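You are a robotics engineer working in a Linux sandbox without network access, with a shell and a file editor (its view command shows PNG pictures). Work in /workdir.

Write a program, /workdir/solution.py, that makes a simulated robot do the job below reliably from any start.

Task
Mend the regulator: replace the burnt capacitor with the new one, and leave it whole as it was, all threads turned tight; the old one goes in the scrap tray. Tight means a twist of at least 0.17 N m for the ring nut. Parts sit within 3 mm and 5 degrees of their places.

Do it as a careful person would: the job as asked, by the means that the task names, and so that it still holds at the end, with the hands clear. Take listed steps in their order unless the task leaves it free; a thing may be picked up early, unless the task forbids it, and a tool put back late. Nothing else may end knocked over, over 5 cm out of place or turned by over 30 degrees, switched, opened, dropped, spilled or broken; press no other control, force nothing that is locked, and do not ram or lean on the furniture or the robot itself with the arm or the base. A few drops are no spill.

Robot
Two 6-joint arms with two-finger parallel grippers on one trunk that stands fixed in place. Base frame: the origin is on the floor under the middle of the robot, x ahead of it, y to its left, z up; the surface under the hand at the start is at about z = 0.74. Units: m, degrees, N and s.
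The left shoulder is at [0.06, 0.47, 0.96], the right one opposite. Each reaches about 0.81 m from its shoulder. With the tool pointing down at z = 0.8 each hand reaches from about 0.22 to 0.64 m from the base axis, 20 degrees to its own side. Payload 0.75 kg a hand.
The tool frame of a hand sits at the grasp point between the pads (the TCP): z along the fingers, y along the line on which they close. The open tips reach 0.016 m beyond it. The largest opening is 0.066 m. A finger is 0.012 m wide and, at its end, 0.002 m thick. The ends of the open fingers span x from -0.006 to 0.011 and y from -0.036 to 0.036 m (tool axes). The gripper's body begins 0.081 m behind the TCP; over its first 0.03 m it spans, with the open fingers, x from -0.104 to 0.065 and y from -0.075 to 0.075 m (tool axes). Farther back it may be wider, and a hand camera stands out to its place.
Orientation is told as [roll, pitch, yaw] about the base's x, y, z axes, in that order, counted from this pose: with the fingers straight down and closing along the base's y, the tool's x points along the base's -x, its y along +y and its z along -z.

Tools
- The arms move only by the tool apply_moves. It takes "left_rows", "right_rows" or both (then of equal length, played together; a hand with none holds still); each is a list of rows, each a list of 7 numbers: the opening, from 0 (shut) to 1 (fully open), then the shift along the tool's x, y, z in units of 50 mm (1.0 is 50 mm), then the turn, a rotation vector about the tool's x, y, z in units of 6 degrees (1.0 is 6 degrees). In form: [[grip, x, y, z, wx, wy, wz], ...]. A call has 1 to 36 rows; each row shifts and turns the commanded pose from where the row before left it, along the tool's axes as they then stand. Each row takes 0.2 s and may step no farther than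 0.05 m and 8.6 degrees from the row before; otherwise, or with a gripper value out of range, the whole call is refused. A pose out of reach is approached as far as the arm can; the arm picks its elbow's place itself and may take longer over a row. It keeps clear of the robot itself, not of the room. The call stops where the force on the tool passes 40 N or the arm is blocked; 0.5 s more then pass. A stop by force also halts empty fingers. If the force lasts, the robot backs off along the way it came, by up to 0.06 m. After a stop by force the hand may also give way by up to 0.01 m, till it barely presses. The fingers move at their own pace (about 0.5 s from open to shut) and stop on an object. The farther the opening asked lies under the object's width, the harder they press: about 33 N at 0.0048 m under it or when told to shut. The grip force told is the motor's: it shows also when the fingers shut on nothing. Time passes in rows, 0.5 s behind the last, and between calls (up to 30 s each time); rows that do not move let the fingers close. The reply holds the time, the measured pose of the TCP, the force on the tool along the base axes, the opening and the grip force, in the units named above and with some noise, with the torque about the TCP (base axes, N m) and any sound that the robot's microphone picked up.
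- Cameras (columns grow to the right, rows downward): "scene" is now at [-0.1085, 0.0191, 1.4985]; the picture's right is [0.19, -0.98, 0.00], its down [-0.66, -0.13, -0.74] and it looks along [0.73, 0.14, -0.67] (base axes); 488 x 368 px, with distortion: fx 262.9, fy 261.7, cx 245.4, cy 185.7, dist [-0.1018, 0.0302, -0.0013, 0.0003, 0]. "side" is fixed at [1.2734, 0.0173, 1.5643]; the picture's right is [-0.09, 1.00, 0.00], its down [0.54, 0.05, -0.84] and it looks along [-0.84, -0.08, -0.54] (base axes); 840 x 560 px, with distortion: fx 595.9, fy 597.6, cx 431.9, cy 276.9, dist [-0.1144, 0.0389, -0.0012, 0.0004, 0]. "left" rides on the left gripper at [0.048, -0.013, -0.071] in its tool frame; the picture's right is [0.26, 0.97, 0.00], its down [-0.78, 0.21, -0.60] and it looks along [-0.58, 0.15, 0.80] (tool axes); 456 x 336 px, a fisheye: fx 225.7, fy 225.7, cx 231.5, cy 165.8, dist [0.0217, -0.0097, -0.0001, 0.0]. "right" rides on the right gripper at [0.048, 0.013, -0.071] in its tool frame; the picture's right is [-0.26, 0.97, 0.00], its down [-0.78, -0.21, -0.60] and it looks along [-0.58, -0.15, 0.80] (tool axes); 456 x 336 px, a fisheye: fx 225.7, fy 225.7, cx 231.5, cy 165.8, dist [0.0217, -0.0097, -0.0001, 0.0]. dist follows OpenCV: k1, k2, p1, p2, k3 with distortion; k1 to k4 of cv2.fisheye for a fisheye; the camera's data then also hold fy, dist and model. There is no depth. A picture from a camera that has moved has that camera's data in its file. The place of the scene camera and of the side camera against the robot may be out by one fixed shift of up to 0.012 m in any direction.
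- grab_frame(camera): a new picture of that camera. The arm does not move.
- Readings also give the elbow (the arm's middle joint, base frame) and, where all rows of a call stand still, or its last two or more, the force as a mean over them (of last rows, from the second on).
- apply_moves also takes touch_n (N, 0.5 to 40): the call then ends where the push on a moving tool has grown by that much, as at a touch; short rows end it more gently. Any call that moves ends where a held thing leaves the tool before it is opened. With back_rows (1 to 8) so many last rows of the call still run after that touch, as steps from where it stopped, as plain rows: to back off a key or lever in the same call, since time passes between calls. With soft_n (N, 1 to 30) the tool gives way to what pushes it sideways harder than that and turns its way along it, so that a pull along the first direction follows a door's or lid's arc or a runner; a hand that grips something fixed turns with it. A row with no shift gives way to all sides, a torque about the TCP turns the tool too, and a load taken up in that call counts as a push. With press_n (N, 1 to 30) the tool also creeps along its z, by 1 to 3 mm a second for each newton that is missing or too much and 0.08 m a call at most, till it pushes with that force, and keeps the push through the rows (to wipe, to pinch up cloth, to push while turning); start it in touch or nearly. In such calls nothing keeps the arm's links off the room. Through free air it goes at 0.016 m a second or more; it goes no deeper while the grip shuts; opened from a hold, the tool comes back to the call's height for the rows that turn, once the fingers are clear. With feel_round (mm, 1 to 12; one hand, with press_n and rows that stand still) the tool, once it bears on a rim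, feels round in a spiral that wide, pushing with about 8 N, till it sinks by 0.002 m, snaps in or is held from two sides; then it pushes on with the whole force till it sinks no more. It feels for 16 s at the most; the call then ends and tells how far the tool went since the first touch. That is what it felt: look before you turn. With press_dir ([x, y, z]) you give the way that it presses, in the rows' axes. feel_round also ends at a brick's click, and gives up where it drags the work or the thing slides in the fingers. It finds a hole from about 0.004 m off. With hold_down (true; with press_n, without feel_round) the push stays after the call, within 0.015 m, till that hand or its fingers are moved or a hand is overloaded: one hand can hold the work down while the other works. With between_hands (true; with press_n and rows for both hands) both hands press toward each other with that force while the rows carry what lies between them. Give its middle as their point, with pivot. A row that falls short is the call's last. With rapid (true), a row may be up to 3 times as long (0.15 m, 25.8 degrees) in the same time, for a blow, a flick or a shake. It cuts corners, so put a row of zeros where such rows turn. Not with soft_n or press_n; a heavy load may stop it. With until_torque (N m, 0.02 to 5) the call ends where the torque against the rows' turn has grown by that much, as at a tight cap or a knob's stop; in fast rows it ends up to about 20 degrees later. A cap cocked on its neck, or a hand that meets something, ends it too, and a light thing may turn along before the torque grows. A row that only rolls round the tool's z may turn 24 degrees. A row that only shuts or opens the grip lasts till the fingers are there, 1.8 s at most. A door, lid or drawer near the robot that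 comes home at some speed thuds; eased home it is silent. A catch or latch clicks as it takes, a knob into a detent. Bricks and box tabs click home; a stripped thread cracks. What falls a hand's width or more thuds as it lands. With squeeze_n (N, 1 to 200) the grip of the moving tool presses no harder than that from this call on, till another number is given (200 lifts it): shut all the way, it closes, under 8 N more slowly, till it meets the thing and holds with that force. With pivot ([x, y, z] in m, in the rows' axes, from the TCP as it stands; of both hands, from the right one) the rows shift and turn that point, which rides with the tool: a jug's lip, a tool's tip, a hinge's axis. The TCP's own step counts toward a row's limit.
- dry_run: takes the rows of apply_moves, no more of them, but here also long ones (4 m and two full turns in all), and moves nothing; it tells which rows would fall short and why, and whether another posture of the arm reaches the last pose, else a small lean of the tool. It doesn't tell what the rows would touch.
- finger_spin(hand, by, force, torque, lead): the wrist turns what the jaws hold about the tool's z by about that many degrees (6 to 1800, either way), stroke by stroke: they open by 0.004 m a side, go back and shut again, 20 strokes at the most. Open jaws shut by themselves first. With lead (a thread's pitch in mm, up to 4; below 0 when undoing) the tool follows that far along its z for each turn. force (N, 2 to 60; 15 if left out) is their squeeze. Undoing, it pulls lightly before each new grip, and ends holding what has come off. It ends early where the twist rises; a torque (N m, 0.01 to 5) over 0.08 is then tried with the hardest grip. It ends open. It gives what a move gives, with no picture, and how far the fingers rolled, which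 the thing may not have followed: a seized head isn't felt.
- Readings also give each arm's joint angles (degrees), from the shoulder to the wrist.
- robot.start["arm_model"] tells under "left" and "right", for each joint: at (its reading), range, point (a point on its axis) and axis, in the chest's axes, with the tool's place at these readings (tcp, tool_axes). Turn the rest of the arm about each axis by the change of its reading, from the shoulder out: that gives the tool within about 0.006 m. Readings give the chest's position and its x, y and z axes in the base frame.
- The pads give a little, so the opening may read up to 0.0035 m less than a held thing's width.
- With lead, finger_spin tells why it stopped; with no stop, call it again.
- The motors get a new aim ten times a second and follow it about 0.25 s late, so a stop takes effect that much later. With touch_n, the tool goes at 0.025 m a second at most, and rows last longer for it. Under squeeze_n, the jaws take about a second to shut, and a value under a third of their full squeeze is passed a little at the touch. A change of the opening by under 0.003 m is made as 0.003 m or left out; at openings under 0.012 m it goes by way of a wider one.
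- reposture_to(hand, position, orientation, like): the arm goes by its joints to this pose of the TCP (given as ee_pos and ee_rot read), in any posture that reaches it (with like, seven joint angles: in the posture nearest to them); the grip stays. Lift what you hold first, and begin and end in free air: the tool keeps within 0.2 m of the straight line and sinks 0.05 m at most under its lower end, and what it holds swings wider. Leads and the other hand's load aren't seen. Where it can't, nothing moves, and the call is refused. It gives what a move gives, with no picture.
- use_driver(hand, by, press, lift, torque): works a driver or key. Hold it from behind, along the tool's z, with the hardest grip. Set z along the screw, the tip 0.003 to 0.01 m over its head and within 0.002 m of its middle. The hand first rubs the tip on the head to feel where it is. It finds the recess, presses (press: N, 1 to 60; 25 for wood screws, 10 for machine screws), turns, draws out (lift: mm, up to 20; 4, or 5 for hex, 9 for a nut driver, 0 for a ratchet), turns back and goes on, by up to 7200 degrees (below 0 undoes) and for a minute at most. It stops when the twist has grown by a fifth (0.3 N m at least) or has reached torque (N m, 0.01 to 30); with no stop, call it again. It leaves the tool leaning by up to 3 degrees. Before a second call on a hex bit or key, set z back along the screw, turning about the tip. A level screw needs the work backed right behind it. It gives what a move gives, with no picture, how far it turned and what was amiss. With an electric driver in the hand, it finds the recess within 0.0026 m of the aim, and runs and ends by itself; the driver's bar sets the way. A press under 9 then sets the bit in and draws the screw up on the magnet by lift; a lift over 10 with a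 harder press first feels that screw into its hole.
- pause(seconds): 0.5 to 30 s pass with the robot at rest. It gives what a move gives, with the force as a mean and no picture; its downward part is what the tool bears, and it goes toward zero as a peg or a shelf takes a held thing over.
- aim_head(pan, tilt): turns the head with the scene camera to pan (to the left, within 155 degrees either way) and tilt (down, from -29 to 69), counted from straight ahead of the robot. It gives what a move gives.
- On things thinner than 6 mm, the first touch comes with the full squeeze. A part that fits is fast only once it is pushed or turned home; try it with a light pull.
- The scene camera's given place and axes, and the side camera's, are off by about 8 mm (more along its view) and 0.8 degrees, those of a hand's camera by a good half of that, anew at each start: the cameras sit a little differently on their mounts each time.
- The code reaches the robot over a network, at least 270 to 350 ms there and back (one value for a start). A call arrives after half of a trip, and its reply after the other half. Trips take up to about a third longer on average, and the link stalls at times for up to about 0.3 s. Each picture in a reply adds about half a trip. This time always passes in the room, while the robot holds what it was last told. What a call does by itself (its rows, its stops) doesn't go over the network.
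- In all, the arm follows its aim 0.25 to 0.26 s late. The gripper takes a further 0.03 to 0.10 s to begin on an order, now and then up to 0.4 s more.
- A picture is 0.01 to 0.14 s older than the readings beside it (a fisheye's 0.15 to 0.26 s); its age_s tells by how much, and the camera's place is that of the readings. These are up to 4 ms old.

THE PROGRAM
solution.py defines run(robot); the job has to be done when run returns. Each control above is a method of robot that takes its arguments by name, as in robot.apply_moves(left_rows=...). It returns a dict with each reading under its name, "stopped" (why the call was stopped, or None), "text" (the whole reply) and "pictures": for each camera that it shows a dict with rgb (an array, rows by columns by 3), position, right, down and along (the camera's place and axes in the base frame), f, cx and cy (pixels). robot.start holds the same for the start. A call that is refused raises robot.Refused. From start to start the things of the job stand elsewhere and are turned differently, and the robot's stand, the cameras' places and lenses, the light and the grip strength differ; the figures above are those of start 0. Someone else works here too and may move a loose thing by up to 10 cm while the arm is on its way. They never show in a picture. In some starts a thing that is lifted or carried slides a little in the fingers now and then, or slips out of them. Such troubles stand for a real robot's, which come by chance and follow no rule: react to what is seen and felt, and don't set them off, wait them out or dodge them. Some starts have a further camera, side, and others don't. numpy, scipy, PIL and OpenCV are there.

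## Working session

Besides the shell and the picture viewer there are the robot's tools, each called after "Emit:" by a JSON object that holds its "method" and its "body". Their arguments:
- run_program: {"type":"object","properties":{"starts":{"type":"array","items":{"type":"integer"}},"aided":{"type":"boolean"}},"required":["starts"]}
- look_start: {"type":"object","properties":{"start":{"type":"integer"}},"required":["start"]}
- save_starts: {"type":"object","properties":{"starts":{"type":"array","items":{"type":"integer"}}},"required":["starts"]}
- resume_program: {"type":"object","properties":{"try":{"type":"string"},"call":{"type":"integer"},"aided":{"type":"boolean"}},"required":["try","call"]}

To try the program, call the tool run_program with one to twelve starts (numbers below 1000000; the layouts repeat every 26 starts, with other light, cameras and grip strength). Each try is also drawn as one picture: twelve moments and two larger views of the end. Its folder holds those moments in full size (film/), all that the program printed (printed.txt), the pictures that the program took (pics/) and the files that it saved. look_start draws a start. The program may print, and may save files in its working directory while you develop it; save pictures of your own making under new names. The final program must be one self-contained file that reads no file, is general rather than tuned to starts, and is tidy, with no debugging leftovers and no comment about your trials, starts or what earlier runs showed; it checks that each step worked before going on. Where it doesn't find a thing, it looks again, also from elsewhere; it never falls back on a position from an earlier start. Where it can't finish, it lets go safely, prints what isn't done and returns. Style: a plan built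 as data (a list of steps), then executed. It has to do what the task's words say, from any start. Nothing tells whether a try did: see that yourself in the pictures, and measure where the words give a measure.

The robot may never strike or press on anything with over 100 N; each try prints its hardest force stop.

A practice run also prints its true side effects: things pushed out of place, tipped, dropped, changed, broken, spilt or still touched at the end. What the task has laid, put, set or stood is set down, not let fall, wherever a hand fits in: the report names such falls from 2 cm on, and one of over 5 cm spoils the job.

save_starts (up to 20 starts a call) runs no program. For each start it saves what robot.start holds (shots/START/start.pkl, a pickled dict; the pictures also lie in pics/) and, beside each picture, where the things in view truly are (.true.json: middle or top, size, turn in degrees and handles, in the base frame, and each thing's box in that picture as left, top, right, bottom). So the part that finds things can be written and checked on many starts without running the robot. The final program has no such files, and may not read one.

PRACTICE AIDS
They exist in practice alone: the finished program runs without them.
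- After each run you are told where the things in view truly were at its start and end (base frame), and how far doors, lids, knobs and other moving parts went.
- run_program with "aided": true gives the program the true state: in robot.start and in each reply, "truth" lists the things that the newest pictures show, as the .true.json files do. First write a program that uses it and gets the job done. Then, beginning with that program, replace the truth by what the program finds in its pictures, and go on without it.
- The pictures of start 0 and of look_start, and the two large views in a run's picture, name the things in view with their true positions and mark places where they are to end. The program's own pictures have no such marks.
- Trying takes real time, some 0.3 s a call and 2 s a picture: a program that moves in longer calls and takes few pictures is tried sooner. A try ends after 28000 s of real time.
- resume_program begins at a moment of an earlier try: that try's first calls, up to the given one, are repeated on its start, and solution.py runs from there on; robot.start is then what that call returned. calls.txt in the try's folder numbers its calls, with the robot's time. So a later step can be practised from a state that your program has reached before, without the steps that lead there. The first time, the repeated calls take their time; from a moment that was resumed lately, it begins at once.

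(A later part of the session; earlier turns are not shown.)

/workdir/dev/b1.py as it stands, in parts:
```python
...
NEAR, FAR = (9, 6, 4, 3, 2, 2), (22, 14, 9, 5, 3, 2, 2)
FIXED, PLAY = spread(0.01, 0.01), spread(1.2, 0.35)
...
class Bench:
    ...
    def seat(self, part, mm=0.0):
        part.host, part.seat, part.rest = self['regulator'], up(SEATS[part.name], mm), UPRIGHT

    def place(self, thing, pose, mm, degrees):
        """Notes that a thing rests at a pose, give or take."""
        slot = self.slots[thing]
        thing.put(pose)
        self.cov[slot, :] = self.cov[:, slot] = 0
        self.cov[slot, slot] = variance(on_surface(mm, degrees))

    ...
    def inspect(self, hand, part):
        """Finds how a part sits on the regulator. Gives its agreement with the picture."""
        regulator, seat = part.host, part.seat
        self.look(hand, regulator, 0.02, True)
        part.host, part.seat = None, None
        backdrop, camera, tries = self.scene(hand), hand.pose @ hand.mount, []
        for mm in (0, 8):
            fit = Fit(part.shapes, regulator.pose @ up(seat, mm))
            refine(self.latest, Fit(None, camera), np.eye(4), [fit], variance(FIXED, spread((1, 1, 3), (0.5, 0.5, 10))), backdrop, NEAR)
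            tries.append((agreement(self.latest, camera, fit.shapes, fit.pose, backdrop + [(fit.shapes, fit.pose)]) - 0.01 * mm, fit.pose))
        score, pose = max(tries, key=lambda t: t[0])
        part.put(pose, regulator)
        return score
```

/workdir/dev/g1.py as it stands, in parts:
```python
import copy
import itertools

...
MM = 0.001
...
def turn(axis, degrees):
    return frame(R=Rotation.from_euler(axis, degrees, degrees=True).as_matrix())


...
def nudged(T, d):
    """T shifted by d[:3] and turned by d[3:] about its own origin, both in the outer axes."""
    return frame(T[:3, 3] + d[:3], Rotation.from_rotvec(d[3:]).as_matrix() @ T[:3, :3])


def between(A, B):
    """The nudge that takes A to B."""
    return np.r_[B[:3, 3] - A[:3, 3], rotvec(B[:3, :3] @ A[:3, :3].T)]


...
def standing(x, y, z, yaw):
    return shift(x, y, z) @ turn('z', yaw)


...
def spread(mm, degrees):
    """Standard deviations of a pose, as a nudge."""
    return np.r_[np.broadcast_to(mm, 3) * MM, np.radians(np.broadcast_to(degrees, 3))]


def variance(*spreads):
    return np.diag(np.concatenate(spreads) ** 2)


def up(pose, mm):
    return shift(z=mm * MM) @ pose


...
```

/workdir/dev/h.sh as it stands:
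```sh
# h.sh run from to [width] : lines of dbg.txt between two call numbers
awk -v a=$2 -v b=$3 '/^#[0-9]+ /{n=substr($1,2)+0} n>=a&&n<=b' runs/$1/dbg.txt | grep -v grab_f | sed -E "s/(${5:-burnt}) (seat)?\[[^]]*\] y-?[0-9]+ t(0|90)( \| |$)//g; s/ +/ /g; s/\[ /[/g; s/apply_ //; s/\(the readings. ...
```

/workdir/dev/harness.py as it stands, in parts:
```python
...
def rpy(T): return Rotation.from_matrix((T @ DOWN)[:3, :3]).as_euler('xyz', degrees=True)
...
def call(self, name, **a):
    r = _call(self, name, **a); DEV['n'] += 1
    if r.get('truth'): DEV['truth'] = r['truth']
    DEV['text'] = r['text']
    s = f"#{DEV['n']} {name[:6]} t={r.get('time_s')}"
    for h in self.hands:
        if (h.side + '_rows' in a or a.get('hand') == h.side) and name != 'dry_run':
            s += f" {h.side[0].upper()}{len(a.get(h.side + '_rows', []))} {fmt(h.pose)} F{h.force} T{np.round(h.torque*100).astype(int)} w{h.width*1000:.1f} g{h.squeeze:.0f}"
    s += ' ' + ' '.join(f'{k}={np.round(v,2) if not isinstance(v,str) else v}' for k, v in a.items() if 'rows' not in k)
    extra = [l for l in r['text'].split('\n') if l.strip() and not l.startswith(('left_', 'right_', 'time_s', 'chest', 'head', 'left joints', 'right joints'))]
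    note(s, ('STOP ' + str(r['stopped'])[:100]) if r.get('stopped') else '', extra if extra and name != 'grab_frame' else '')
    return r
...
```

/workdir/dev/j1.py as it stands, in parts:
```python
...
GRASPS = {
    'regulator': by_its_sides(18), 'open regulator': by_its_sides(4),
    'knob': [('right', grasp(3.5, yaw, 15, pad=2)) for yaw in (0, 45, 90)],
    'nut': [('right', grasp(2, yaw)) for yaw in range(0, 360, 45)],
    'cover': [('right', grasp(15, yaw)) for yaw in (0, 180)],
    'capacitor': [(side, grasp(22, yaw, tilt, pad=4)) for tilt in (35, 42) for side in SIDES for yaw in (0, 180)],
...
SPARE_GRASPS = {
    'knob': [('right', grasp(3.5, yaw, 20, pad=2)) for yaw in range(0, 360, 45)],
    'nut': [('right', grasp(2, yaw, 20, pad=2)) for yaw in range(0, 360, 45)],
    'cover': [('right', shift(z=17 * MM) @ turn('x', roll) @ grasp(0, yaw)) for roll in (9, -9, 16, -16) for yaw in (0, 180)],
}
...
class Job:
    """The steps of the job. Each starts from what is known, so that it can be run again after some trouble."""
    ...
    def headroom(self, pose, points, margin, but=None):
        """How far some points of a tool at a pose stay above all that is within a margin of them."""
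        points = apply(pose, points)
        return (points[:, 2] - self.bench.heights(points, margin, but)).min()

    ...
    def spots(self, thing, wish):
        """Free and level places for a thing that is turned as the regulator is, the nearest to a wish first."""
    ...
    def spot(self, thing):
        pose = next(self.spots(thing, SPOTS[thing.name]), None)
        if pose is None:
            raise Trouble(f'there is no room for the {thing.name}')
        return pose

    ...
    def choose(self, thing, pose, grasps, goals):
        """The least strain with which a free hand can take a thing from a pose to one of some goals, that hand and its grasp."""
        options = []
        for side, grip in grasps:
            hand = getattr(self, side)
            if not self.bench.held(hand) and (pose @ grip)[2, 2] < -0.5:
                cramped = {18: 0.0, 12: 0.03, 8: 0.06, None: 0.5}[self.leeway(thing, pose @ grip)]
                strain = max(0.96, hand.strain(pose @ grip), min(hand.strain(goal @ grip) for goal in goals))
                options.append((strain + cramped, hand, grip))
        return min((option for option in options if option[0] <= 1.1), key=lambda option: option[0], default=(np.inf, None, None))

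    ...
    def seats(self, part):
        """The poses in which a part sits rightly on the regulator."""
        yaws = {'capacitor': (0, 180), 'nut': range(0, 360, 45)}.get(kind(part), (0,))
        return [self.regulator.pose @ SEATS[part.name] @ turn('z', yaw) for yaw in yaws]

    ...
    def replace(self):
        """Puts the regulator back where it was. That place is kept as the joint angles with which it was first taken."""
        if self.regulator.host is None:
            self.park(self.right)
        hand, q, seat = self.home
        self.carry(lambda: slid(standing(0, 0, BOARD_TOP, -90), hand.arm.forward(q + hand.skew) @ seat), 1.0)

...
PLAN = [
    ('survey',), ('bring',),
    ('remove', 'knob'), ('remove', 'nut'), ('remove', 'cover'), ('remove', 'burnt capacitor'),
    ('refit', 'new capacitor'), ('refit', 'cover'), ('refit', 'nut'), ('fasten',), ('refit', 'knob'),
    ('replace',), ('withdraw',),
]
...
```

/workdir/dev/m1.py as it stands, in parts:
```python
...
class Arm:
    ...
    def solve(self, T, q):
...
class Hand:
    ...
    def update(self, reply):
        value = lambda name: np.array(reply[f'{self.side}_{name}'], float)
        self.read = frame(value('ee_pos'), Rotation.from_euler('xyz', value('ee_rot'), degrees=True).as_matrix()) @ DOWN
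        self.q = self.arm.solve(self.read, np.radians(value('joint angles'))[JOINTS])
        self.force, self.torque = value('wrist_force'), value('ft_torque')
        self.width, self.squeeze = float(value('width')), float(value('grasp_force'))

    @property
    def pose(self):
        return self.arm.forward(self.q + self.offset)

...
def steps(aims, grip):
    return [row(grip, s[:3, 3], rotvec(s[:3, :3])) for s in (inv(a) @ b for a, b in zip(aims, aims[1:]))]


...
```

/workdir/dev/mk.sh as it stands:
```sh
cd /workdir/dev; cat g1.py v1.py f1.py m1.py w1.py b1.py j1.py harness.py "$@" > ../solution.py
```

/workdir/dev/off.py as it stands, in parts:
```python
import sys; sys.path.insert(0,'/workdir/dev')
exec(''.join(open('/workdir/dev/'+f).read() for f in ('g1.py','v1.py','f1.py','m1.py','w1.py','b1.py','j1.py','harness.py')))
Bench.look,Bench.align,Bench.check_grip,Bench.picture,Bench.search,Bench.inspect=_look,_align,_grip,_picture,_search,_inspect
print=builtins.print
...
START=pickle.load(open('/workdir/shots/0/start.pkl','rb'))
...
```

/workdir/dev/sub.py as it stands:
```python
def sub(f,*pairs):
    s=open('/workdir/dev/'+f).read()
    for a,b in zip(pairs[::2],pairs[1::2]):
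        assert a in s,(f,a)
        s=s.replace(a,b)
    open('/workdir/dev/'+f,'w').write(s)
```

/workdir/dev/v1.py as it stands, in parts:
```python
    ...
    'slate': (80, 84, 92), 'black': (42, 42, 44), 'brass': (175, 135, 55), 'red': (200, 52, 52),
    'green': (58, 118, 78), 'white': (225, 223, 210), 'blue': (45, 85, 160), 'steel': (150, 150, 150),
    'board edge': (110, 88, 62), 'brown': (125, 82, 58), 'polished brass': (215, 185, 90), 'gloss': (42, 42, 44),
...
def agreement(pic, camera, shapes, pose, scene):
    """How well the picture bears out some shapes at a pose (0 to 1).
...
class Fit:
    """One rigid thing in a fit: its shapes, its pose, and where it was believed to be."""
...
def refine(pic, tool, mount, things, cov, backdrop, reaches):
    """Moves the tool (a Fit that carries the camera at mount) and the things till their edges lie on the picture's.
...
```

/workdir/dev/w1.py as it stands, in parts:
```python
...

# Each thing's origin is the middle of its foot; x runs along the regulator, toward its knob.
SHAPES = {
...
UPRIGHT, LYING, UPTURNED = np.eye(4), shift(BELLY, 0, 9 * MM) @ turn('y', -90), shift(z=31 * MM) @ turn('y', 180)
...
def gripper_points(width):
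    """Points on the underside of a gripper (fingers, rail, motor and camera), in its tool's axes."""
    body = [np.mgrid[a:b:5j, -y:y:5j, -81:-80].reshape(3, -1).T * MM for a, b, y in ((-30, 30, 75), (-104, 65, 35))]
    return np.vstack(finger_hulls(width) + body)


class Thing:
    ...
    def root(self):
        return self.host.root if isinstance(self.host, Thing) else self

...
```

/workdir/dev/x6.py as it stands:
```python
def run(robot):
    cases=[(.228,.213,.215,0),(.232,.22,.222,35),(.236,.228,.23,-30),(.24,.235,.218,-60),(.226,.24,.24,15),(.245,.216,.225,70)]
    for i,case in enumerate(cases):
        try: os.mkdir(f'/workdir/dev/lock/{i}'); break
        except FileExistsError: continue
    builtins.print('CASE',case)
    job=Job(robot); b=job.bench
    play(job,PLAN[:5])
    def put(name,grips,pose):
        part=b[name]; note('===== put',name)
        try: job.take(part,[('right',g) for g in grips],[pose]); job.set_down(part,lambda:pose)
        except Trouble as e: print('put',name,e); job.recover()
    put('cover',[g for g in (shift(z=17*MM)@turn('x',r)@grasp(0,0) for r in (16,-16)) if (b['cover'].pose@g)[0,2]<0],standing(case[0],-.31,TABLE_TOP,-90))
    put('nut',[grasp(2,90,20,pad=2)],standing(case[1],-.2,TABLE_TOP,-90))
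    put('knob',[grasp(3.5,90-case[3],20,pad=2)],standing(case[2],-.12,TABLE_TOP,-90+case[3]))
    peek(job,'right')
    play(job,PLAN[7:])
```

```bash
cd /workdir/dev; cat > t49.py <<'EOF'
from off import *
class R: start=START
job=Job(R); b=job.bench
b.place(b['board'],standing(.53,.1,.74,-90),1,1); b.place(b['regulator'],standing(.315,-.02,.74,-90),1,1)
for name,y in (('cover',-.3),('nut',-.2),('knob',-.145)):
  for yaw in (-90,-60,-130):
    out=[]
    for x in (.2,.21,.215,.22,.225,.23,.235,.24,.245,.25,.26):
        p=b[name]; b.place(p,standing(x,y,.74,yaw),1,1)
        s,h,g=job.choose(p,p.pose,GRASPS[name],job.seats(p))
        tag='D'
        if s>1.025:
            s,h,g=job.choose(p,p.pose,GRASPS[name]+SPARE_GRASPS[name],[job.spot(p)]); tag='S'
        out.append(f'{x}:{tag}{s:.2f}'+('' if g is None else str(np.round(rpy(p.pose@g)).astype(int)).replace(' ','_')))
    print(name,yaw,' '.join(out)); b.seat(p)
EOF
python t49.py
```

```text
cover -90 0.2:Sinf 0.21:Sinf 0.215:S1.09[-16___0_-90] 0.22:S1.05[-16___0_-90] 0.225:S1.01[16__0_90] 0.23:S0.97[16__0_90] 0.235:S0.96[-16___0_-90] 0.24:D1.02[_0__0_90] 0.245:D1.01[__0___0_-90] 0.25:D1.01[__0___0_-90] 0.26:D0.99[_0__0_90]
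cover -60 0.2:Sinf 0.21:S1.06[_16___0_120] 0.215:S1.06[_16___0_120] 0.22:S1.05[_16___0_120] 0.225:S1.01[_16___0_120] 0.23:S0.98[_16___0_120] 0.235:S0.96[_16___0_120] 0.24:S0.96[-16___0_-60] 0.245:D1.01[__0___0_-60] 0.25:D1.01[__0___0_120] 0.26:D1.01[__0___0_120]
cover -130 0.2:S1.10[_-16____0_-130] 0.21:S1.06[_-16____0_-130] 0.215:S1.06[_-16____0_-130] 0.22:S1.06[_-16____0_-130] 0.225:S1.02[_-16____0_-130] 0.23:S1.00[16__0_50] 0.235:S0.96[16__0_50] 0.24:D1.02[_0__0_50] 0.245:D1.01[_0__0_50] 0.25:D1.01[_0__0_50] 0.26:D1.00[_0__0_50]
nut -90 0.2:S0.99[_0_20__0] 0.21:S0.99[_0_20__0] 0.215:S0.96[_0_20__0] 0.22:S0.96[_0_20__0] 0.225:S0.96[_0_20__0] 0.23:S0.96[_0_20__0] 0.235:S0.96[_0_20__0] 0.24:S0.96[__0__20_-45] 0.245:D1.02[0_0_0] 0.25:D0.98[0_0_0] 0.26:D0.96[0_0_0]
nut -60 0.2:S1.01[__0__20_-15] 0.21:S0.99[__0__20_-15] 0.215:S0.99[__0__20_-15] 0.22:S0.99[__0__20_-15] 0.225:S0.96[__0__20_-15] 0.23:S0.96[__0__20_-15] 0.235:S0.96[__0__20_-15] 0.24:S0.96[__0__20_-15] 0.245:S0.96[__0__20_-15] 0.25:S0.96[__0__20_-15] 0.26:D0.96[__0___0_-15]
nut -130 0.2:S0.99[_0_20__5] 0.21:S0.99[_0_20__5] 0.215:S0.98[_0_20__5] 0.22:S0.96[_0_20__5] 0.225:S0.96[_0_20__5] 0.23:S0.96[_0_20__5] 0.235:S0.96[__0__20_-40] 0.24:S0.96[__0__20_-40] 0.245:S0.96[__0__20_-40] 0.25:D1.01[0_0_5] 0.26:D0.96[0_0_5]
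knob -90 0.2:D1.00[_0_15__0] 0.21:D1.00[_0_15__0] 0.215:D1.00[_0_15__0] 0.22:D1.00[_0_15__0] 0.225:D0.96[_0_15__0] 0.23:D0.96[_0_15__0] 0.235:D0.96[_0_15__0] 0.24:D0.96[_0_15__0] 0.245:D0.96[__0__15_-45] 0.25:D0.96[__0__15_-45] 0.26:D0.96[__0__15_-45]
knob -60 0.2:S1.01[__0__20_-15] 0.21:D1.00[__0__15_-15] 0.215:D1.00[__0__15_-15] 0.22:D1.00[__0__15_-15] 0.225:D1.00[_0_15_30] 0.23:D0.98[__0__15_-15] 0.235:D0.96[__0__15_-15] 0.24:D0.96[__0__15_-15] 0.245:D0.96[__0__15_-15] 0.25:D0.96[__0__15_-15] 0.26:D0.96[__0__15_-60]
knob -130 0.2:S0.97[_0_20__5] 0.21:S0.97[_0_20__5] 0.215:S0.97[_0_20__5] 0.22:S0.96[_0_20__5] 0.225:S0.96[_0_20__5] 0.23:S0.96[_0_20__5] 0.235:D0.99[__0__15_-40] 0.24:D0.96[__0__15_-40] 0.245:D0.96[__0__15_-40] 0.25:D0.96[__0__15_-40] 0.26:D0.96[__0__15_-40]
```

```bash
cd /workdir/dev; cat > /tmp/e.py <<'EOF'
from sub import sub
sub('j1.py', "        for side, grip in grasps:\n            hand = getattr(self, side)\n", "        for rank, (side, grip) in enumerate(grasps):\n            hand = getattr(self, side)\n",
"options.append((strain + cramped, hand, grip))", "options.append((strain + cramped + 0.0003 * rank, hand, grip))")
EOF
PYTHONPATH=. python /tmp/e.py; python t49.py | head -3; rm -rf lock; mkdir lock; sh mk.sh x6.py
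```

```text
cover -90 0.2:Sinf 0.21:Sinf 0.215:S1.09[-16___0_-90] 0.22:S1.05[-16___0_-90] 0.225:S1.01[-16___0_-90] 0.23:S0.97[-16___0_-90] 0.235:S0.96[-16___0_-90] 0.24:D1.02[__0___0_-90] 0.245:D1.01[__0___0_-90] 0.25:D1.01[__0___0_-90] 0.26:D0.99[__0___0_-90]
cover -60 0.2:Sinf 0.21:S1.06[_16___0_120] 0.215:S1.06[_16___0_120] 0.22:S1.06[_16___0_120] 0.225:S1.02[_16___0_120] 0.23:S0.99[_16___0_120] 0.235:S0.96[_16___0_120] 0.24:S0.96[-16___0_-60] 0.245:D1.01[__0___0_-60] 0.25:D1.01[__0___0_-60] 0.26:D1.01[__0___0_-60]
cover -130 0.2:S1.10[_-16____0_-130] 0.21:S1.06[_-16____0_-130] 0.215:S1.06[_-16____0_-130] 0.22:S1.06[_-16____0_-130] 0.225:S1.02[_-16____0_-130] 0.23:S1.00[16__0_50] 0.235:S0.96[16__0_50] 0.24:D1.02[_0__0_50] 0.245:D1.01[_0__0_50] 0.25:D1.01[_0__0_50] 0.26:D1.00[_0__0_50]
```

Emit:
{"method": "run_program", "body": {"starts": [0,1,2,3,4,6], "aided": true}}

```text
start 0: the program ran to its end; ended at 961 s after 527 calls; force stops 0; side effects: none; picture: runs/047_start0/film.png
truly, at the start (base frame, m): regulator cover middle [0.442, 0.215, 0.79], turned -90.0 degrees; new capacitor middle [0.427, 0.075, 0.781], turned -90.0 degrees; ring nut middle [0.442, 0.185, 0.81], turned -90.0 degrees; speed knob middle [0.442, 0.185, 0.825], turned -90.0 degrees; scrap tray top [0.442, -0.02, 0.768], turned -90.0 degrees; scrap tray middle [0.442, -0.02, 0.776], turned -90.0 degrees; regulator base middle [0.442, 0.215, 0.795], turned -90.0 degrees; brown job board middle [0.527, 0.215, 0.755], turned -90.0 degrees
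truly, at the end (base frame, m): regulator cover middle [0.442, 0.215, 0.79], turned -90.0 degrees; new capacitor middle [0.427, 0.075, 0.781], turned -90.0 degrees; ring nut middle [0.442, 0.185, 0.81], turned 33.0 degrees; speed knob middle [0.442, 0.185, 0.825], turned -87.0 degrees; scrap tray top [0.442, -0.02, 0.768], turned -90.0 degrees; regulator base middle [0.441, 0.215, 0.795], turned -90.0 degrees; brown job board middle [0.527, 0.215, 0.755], turned -90.0 degrees; scrap tray middle [0.442, -0.02, 0.776], turned -90.0 degrees
CASE (0.236, 0.228, 0.23, -30)
#238 put nut the nut has been moved

start 1: the program ran to its end; ended at 962 s after 503 calls; force stops 0; side effects: regulator base was pushed out of place; picture: runs/047_start1/film.png
truly, at the start (base frame, m): regulator cover middle [0.442, 0.015, 0.79], turned -90.0 degrees; new capacitor middle [0.427, -0.125, 0.781], turned -90.0 degrees; ring nut middle [0.442, -0.015, 0.81], turned -90.0 degrees; speed knob middle [0.442, -0.015, 0.825], turned -90.0 degrees; scrap tray top [0.442, -0.22, 0.768], turned -90.0 degrees; scrap tray middle [0.442, -0.22, 0.776], turned -90.0 degrees; regulator base middle [0.442, 0.015, 0.795], turned -90.0 degrees; brown job board middle [0.527, 0.015, 0.755], turned -90.0 degrees
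truly, at the end (base frame, m): regulator cover middle [0.32, -0.024, 0.766], turned -90.0 degrees; new capacitor middle [0.427, -0.125, 0.781], turned -90.0 degrees; ring nut middle [0.32, -0.054, 0.786], turned 16.0 degrees; speed knob middle [0.183, -0.173, 0.748], turned -24.0 degrees; scrap tray top [0.442, -0.22, 0.768], turned -90.0 degrees; scrap tray middle [0.442, -0.22, 0.776], turned -90.0 degrees; regulator base middle [0.319, -0.024, 0.771], turned -90.0 degrees
CASE (0.245, 0.216, 0.225, 70)
#455 refit knob: the knob has been moved
#455 refit knob: no hand can take the knob where it lies
#461 refit knob: no hand can take the knob where it lies
#467 refit knob: no hand can take the knob where it lies
#473 refit knob: no hand can take the knob where it lies
#479 refit knob: no hand can take the knob where it lies
#485 refit knob: no hand can take the knob where it lies
#491 refit knob: no hand can take the knob where it lies
#497 refit knob: no hand can take the knob where it lies
#503 refit knob: no hand can take the knob where it lies
#503 NOT DONE ('refit', 'knob')

start 2: the program ran to its end; ended at 914 s after 498 calls; force stops 0; side effects: none; picture: runs/047_start2/film.png
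truly, at the start (base frame, m): regulator cover middle [0.492, 0.165, 0.79], turned -90.0 degrees; new capacitor middle [0.477, 0.025, 0.781], turned -90.0 degrees; ring nut middle [0.492, 0.135, 0.81], turned -90.0 degrees; speed knob middle [0.492, 0.135, 0.825], turned -90.0 degrees; scrap tray top [0.492, -0.07, 0.768], turned -90.0 degrees; scrap tray middle [0.492, -0.07, 0.776], turned -90.0 degrees; regulator base middle [0.492, 0.165, 0.795], turned -90.0 degrees; brown job board middle [0.577, 0.165, 0.755], turned -90.0 degrees
truly, at the end (base frame, m): regulator cover middle [0.492, 0.167, 0.79], turned -90.0 degrees; new capacitor middle [0.477, 0.025, 0.781], turned -90.0 degrees; speed knob middle [0.491, 0.137, 0.825], turned -91.0 degrees; scrap tray top [0.492, -0.07, 0.768], turned -90.0 degrees; regulator base middle [0.491, 0.167, 0.795], turned -90.0 degrees; scrap tray middle [0.492, -0.07, 0.776], turned -90.0 degrees; brown job board middle [0.577, 0.165, 0.755], turned -90.0 degrees
CASE (0.226, 0.24, 0.24, 15)

start 3: the program ran to its end; ended at 1052 s after 544 calls; force stops 0; side effects: none; picture: runs/047_start3/film.png
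truly, at the start (base frame, m): regulator cover middle [0.492, 0.115, 0.79], turned -90.0 degrees; new capacitor middle [0.477, -0.025, 0.781], turned -90.0 degrees; speed knob middle [0.492, 0.085, 0.825], turned -90.0 degrees; scrap tray top [0.492, -0.12, 0.768], turned -90.0 degrees; scrap tray middle [0.492, -0.12, 0.776], turned -90.0 degrees; regulator base middle [0.492, 0.115, 0.795], turned -90.0 degrees; brown job board middle [0.577, 0.115, 0.755], turned -90.0 degrees
truly, at the end (base frame, m): regulator cover middle [0.491, 0.115, 0.79], turned -90.0 degrees; new capacitor middle [0.477, -0.025, 0.781], turned -90.0 degrees; speed knob middle [0.491, 0.084, 0.825], turned -91.0 degrees; scrap tray top [0.492, -0.12, 0.768], turned -90.0 degrees; scrap tray middle [0.492, -0.12, 0.776], turned -90.0 degrees; regulator base middle [0.491, 0.114, 0.795], turned -90.0 degrees
CASE (0.24, 0.235, 0.218, -60)
#254 put knob no hand can take the knob where it lies

start 4: the program ran to its end; ended at 1010 s after 536 calls; force stops 0; side effects: none; picture: runs/047_start4/film.png
truly, at the start (base frame, m): regulator cover middle [0.442, 0.115, 0.79], turned -90.0 degrees; new capacitor middle [0.427, -0.025, 0.781], turned -90.0 degrees; speed knob middle [0.442, 0.085, 0.825], turned -90.0 degrees; scrap tray top [0.442, -0.12, 0.768], turned -90.0 degrees; scrap tray middle [0.442, -0.12, 0.776], turned -90.0 degrees; regulator base middle [0.442, 0.115, 0.795], turned -90.0 degrees; brown job board middle [0.527, 0.115, 0.755], turned -90.0 degrees
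truly, at the end (base frame, m): regulator cover middle [0.444, 0.115, 0.79], turned -90.0 degrees; new capacitor middle [0.427, -0.025, 0.781], turned -90.0 degrees; speed knob middle [0.443, 0.085, 0.825], turned -90.0 degrees; scrap tray top [0.442, -0.12, 0.768], turned -90.0 degrees; scrap tray middle [0.442, -0.12, 0.776], turned -90.0 degrees; regulator base middle [0.443, 0.115, 0.795], turned -90.0 degrees; brown job board middle [0.527, 0.115, 0.755], turned -90.0 degrees
CASE (0.228, 0.213, 0.215, 0)

start 6: the program ran to its end; ended at 982 s after 535 calls; force stops 0; side effects: none; picture: runs/047_start6/film.png
truly, at the start (base frame, m): regulator cover middle [0.542, 0.215, 0.79], turned -90.0 degrees; new capacitor middle [0.527, 0.075, 0.781], turned -90.0 degrees; ring nut middle [0.542, 0.185, 0.81], turned -90.0 degrees; speed knob middle [0.542, 0.185, 0.825], turned -90.0 degrees; scrap tray top [0.542, -0.02, 0.768], turned -90.0 degrees; scrap tray middle [0.542, -0.02, 0.776], turned -90.0 degrees; regulator base middle [0.542, 0.215, 0.795], turned -90.0 degrees; brown job board middle [0.627, 0.215, 0.755], turned -90.0 degrees
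truly, at the end (base frame, m): regulator cover middle [0.54, 0.217, 0.79], turned -89.0 degrees; new capacitor middle [0.527, 0.075, 0.781], turned -90.0 degrees; speed knob middle [0.54, 0.187, 0.825], turned -88.0 degrees; scrap tray top [0.542, -0.02, 0.768], turned -90.0 degrees; regulator base middle [0.54, 0.217, 0.795], turned -89.0 degrees; scrap tray middle [0.542, -0.02, 0.776], turned -90.0 degrees; brown job board middle [0.627, 0.215, 0.755], turned -90.0 degrees
CASE (0.232, 0.22, 0.222, 35)
#246 put knob the knob is not where it was
```

```bash
cd /workdir; grep -c "out of reach" runs/047_*/dbg.txt; grep -h "out of reach" runs/047_*/dbg.txt | sed -E 's/ F\[.*(short by [0-9.]+ m).*/ \1/' | head -40; sh dev/h.sh 047_start6 236 250 260
```

```text
runs/047_start0/dbg.txt:0
runs/047_start1/dbg.txt:0
runs/047_start2/dbg.txt:0
runs/047_start3/dbg.txt:0
runs/047_start4/dbg.txt:0
runs/047_start6/dbg.txt:0
#236 t=430.7 R10 [227.1 -203.1 779.1][-0.3 20.2 -0.5] F[1.9 2.2 4.6] T[-20 20 11] w23.4 g33 
 T: cover [238 -305 740] y-89 t0 | new c [527 75 766] y-90 t0 | nut [219 -201 763] y-61 t0 | knob [293 -142 740] y-90 t0 | regul [308 -27 740] y-88 t0
 grip nut 0.62 moved [0.3 -0.2 0.4 -0. 0. -0. ] seat [2.3 -0.2 18.7]
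 look right board False {'cover': 0.71} eps [-2.9 -0.3 0.3 -0. 0.1 -0.3] rel [-0.2 -3. 0. -0.1 -0.2 0. ] err [5.1 -4.7 -0.4]
#238 t=433.0 R4 [228. -198.7 766.7][0.2 19.8 0.6] F[-4.1 -5.9 4.1] T[-19 16 16] w23.4 g33 
#239 t=435.3 R7 [228.8 -200.6 756.5][0.1 20.2 0.4] F[0.4 -1.2 16.6] T[-23 31 21] w23.4 g33 
#240 t=436.6 R2 [231.5 -198.6 757.3][0.7 19.7 0.2] F[-1. 0.1 -6.9] T[-14 29 2] w23.4 g33 
#241 t=438.0 R1 [233. -197.5 757.1][1. 19.3 0.1] F[2.7 2.4 -8.7] T[-1 8 -7] w37.4 g0 
#242 t=440.2 R7 [233.9 -196.7 788.4][1.3 19.2 0.1] F[3.3 2.8 -7.1] T[19 -21 -13] w37.4 g0 
===== put knob
#243 t=443.9 R14 [307.6 -157.8 817.9][-1.1 20.2 -36.8] F[-4.2 -3.7 2.7] T[16 -23 -13] w66.1 g0 
 T: cover [238 -305 740] y-89 t0 | new c [527 75 766] y-90 t0 | nut [227 -196 740] y-61 t0 | knob [293 -142 740] y-90 t0 | regul [308 -27 740] y-88 t0
 look right knob True {'regul': 0.71, 'nut': 0.73, 'knob': 0.84} eps [0.2 0.2 0.6 -0.4 0.2 -0.1] rel [-0.1 4.6 0.3 -0.1 -0.5 0.4] err [-1.9 -2.8 -1.7]
#245 t=446.6 R5 [295.3 -151.4 781.2][-0.4 20.2 -37.1] F[2. 1.9 5.2] T[-14 20 14] w66.1 g0 
 T: cover [238 -305 740] y-89 t0 | new c [527 75 766] y-90 t0 | nut [227 -196 740] y-61 t0 | knob [235 -91 740] y-85 t0 | regul [308 -27 740] y-88 t0
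 search knob [164.8 -148.3 740. ][0. 0. -176.4] 0.28 6.4s
 look right knob False {'regul': 0.67, 'nut': 0.73} eps [0.1 0.1 0.3 -0.3 0.3 0. ] rel [0.4 0. -0.2 -0. 0. 0.1] err [56. -53.8 -6.7]
!!!! put knob the knob is not where it was
== checkpoint 246 trouble
#247 t=455.9 R7 [298.2 -148.5 812.2][0.6 19.9 -36.5] F[1.2 1.8 -8. ] T[16 -24 -10] w66.1 g0 
#248 t=461.3 R23 [273.5 -170.8 869.3][-0. 0.2 54.1] F[7.4 9.5 -2.9] T[-20 22 -10] w66.1 g0 
 T: cover [238 -305 740] y-89 t0 | new c [527 75 766] y-90 t0 | nut [227 -196 740] y-61 t0 | knob [235 -91 740] y-85 t0 | regul [308 -27 740] y-88 t0
 search knob [234.2 -93.4 740. ][0. 0. -84.3] 0.82 3.1s
 look right knob True {'board': 0.68, 'tray': 0.68, 'regul': 0.59, 'nut': 0.73, 'knob': 0.82} eps [-0.5 -0.1 1.5 0.1 0.2 -0.1] rel [54. 48.6 1.1 -0.1 0.5 -6.3] err [-0.8 -2. -0.4]
 T: cover [238 -305 740] y-89 t0 | new c [527 75 766] y-90 t0 | nut [227 -196 740] y-61 t0 | knob [235 -91 740] y-85 t0 | regul [308 -27 740] y-88 t0
===== refit ('cover',)
```

```bash
cd /workdir/dev; cat g1.py v1.py f1.py m1.py w1.py b1.py j1.py > /tmp/final.py; python - <<'EOF'
import ast,re,collections
src=open('/tmp/final.py').read(); t=ast.parse(src)
names=collections.Counter(re.findall(r'[A-Za-z_][A-Za-z_0-9]*',src))
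defs=[]
for n in ast.walk(t):
    if isinstance(n,(ast.FunctionDef,ast.ClassDef)): defs.append(n.name)
    if isinstance(n,ast.Name) and isinstance(n.ctx,ast.Store): defs.append(n.id)
    if isinstance(n,ast.Attribute) and isinstance(n.ctx,ast.Store): defs.append(n.attr)
    if isinstance(n,ast.arg): defs.append(n.arg)
print([d for d in set(defs) if names[d]<2])
for c in ('steel','squeeze','grasp_force','LIFTS'): print(c,names[c])
print(len(src.splitlines()),[ (i+1,len(l)) for i,l in enumerate(src.splitlines()) if len(l)>135])
print([l for l in src.splitlines() if '#' in l and not re.fullmatch(r'[.#]+',l.strip())])
EOF
python -m pyflakes /tmp/final.py 2>&1 | head
```

```text
['__getitem__', 'squeeze']
steel 1
squeeze 1
grasp_force 1
LIFTS 2
1611 [(476, 145), (676, 141), (892, 142), (1005, 136), (1006, 139), (1184, 146), (1362, 141)]
['# ---------------------------------------------------------------- poses (4 x 4 matrices)', '# ---------------------------------------------------------------- pictures', '# ---------------------------------------------------------------- shapes (sizes in mm)', '# ---------------------------------------------------------------- finding things by their edges', "# ---------------------------------------------------------------- the fingers in a hand's own camera", "# Corners of a finger in the tool's axes (mm), y counted from its pad: far edge, tip, near edge.", '# ---------------------------------------------------------------- arms', 'PLATE = (0.184, 0.853)  # x and z of the front edge of the plate that carries the arms, with the room that they keep to it', '# ---------------------------------------------------------------- the things of the job', "# Each thing's origin is the middle of its foot; x runs along the regulator, toward its knob.",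 '# The ways in which a thing may rest on a surface, each with the swing of yaw that covers all its looks.', "# The print on a capacitor's broad sides, a character to the millimetre. It tells which end of a lying capacitor is its top.", "    marks = np.pad([[c == '#' for c in text] for text in PRINT.split()], ((2, 1), (0, 0))).astype(np.float32)", '# ---------------------------------------------------------------- keeping track of the things', '# What may happen to a held thing: how far it sinks (mm), give or take (mm, degrees), and how much better that has to fit.', "SPIN = {'knob': 6}  # degrees by which a round thing may turn between the pads", '# ---------------------------------------------------------------- the job', 'STROKE = (-12, 130)  # yaws of the hand against the regulator; farther round, its motor would meet the other hand', '# The ways to take each thing, as (hand, grasp), the best first.', '# Grasps that only serve to fetch a part from an awkward place.', '# Where the left hand pins the regulator down while a part is worked on, and from where it watches the cover go on.', '    # ---- moving', '    # ---- looking', '    # ---- taking and leaving', '    # ---- the nut', '    # ---- getting hold of the parts', '    # ---- the steps', '    # ---- trouble']
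python3.13: No module named pyflakes
```

```bash
cd /workdir/dev; for n in 476 676 892 1005 1006 1184 1362; do sed -n ${n}p /tmp/final.py; done; cat > /tmp/e.py <<'EOF'
from sub import sub
sub('g1.py', "import copy\n", '''"""Replaces the burnt capacitor of a regulator.

PLAN, at the end of this file, lists the steps. The things are found by fitting models of their edges to the cameras'
pictures; the same fits tell by how much the arms' readings are off. The left hand carries and steadies the regulator,
the right one takes its parts off and puts them on. A step that doesn't work out is run again from what is then seen.
"""
import copy
''')
sub('v1.py', " 'steel': (150, 150, 150),", "")
sub('m1.py', "        self.width, self.squeeze = float(value('width')), float(value('grasp_force'))\n", "        self.width = float(value('width'))\n")
sub('harness.py', " g{h.squeeze:.0f}\"", " g{r[h.side+'_grasp_force']:.0f}\"")
EOF
PYTHONPATH=. python /tmp/e.py; sed -n 8,20p v1.py
```

```text
            mount = nudged(mount, np.linalg.solve(J.T @ (J * w[:, None]) + np.diag(weight), J.T @ (w * miss) + weight * between(mount, nominal)))
DIGITS = [(30, -21.5, 2.3, 'red ink'), (11.6, -10.7, 1.1, 'ink'), (11.1, 10.8, 2.3, 'ink'), (30, 21.5, 2.3, 'ink'), (48.6, 10.8, 2.2, 'ink')]
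        known = [t.hull for t in self.things.values() if t.root.seat is not None and t.root is not thing and t.name not in ('table', 'board')]
            refine(self.latest, Fit(None, camera), np.eye(4), [fit], variance(FIXED, spread((1, 1, 3), (0.5, 0.5, 10))), backdrop, NEAR)
            tries.append((agreement(self.latest, camera, fit.shapes, fit.pose, backdrop + [(fit.shapes, fit.pose)]) - 0.01 * mm, fit.pose))
        return next((mm for mm in (18, 12, 8) if self.headroom(tool, gripper_points(thing.size[1] + mm * MM), mm * MM / 5, thing.root) > 0), None)
        poses = (spot @ turn('z', yaw) @ LYING for spot in itertools.islice(self.spots(part, wish), 0, None, 9) for yaw in range(0, 360, 30))
    return np.stack([v.mean(-1), 4 * (v[..., 0] - v[..., 1]), 3 * (v[..., 1] - v[..., 2])], -1)


COLOURS = {
    'unknown': (128, 128, 128), 'table': (200, 170, 128), 'board': (150, 126, 110), 'cream': (215, 213, 185),
    'slate': (80, 84, 92), 'black': (42, 42, 44), 'brass': (175, 135, 55), 'red': (200, 52, 52),
    'green': (58, 118, 78), 'white': (225, 223, 210), 'blue': (45, 85, 160),
    'board edge': (110, 88, 62), 'brown': (125, 82, 58), 'polished brass': (215, 185, 90), 'gloss': (42, 42, 44),
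    'hole': (105, 88, 62), 'ink': (150, 150, 135), 'red ink': (210, 160, 140),
}
GLARE = {'polished brass': (235, 232, 220), 'gloss': (130, 130, 140)}
MATERIALS = list(COLOURS)
SHADES = features([(colour, GLARE.get(name, colour)) for name, colour in COLOURS.items()])
```

```bash
cd /workdir/dev; cat > /tmp/e.py <<'EOF'
from sub import sub
sub('f1.py', "            mount = nudged(mount, np.linalg.solve(J.T @ (J * w[:, None]) + np.diag(weight), J.T @ (w * miss) + weight * between(mount, nominal)))\n",
"            A, b = J.T @ (J * w[:, None]) + np.diag(weight), J.T @ (w * miss) + weight * between(mount, nominal)\n            mount = nudged(mount, np.linalg.solve(A, b))\n")
sub('w1.py', "(11.1, 10.8, 2.3, 'ink'), (30, 21.5, 2.3, 'ink'),", "(11.1, 10.8, 2.3, 'ink'),\n          (30, 21.5, 2.3, 'ink'),")
sub('b1.py', "        known = [t.hull for t in self.things.values() if t.root.seat is not None and t.root is not thing and t.name not in ('table', 'board')]\n",
"        others = [t for t in self.things.values() if t.root is not thing and t.name not in ('table', 'board')]\n        known = [t.hull for t in others if t.root.seat is not None]\n",
'''            fit = Fit(part.shapes, regulator.pose @ up(seat, mm))
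            refine(self.latest, Fit(None, camera), np.eye(4), [fit], variance(FIXED, spread((1, 1, 3), (0.5, 0.5, 10))), backdrop, NEAR)
            tries.append((agreement(self.latest, camera, fit.shapes, fit.pose, backdrop + [(fit.shapes, fit.pose)]) - 0.01 * mm, fit.pose))
''', '''            fit, cov = Fit(part.shapes, regulator.pose @ up(seat, mm)), variance(FIXED, spread((1, 1, 3), (0.5, 0.5, 10)))
            refine(self.latest, Fit(None, camera), np.eye(4), [fit], cov, backdrop, NEAR)
            score = agreement(self.latest, camera, fit.shapes, fit.pose, backdrop + [(fit.shapes, fit.pose)])
            tries.append((score - 0.01 * mm, fit.pose))
''')
sub('j1.py', "        return next((mm for mm in (18, 12, 8) if self.headroom(tool, gripper_points(thing.size[1] + mm * MM), mm * MM / 5, thing.root) > 0), None)\n",
"        room = lambda mm: self.headroom(tool, gripper_points(thing.size[1] + mm * MM), mm * MM / 5, thing.root)\n        return next((mm for mm in (18, 12, 8) if room(mm) > 0), None)\n",
"        poses = (spot @ turn('z', yaw) @ LYING for spot in itertools.islice(self.spots(part, wish), 0, None, 9) for yaw in range(0, 360, 30))\n",
"        spots = itertools.islice(self.spots(part, wish), 0, None, 9)\n        poses = (spot @ turn('z', yaw) @ LYING for spot in spots for yaw in range(0, 360, 30))\n")
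EOF
PYTHONPATH=. python /tmp/e.py; echo 'cd /workdir/dev; cat g1.py v1.py f1.py m1.py w1.py b1.py j1.py > ../solution.py' > fin.sh; sh fin.sh; python t49.py | head -1; cd ..; python -c "import solution; print(len(solution.PLAN))"; rm -rf __pycache__
```

```text
cover -90 0.2:Sinf 0.21:Sinf 0.215:S1.09[-16___0_-90] 0.22:S1.05[-16___0_-90] 0.225:S1.01[-16___0_-90] 0.23:S0.97[-16___0_-90] 0.235:S0.96[-16___0_-90] 0.24:D1.02[__0___0_-90] 0.245:D1.01[__0___0_-90] 0.25:D1.01[__0___0_-90] 0.26:D0.99[__0___0_-90]
13
```

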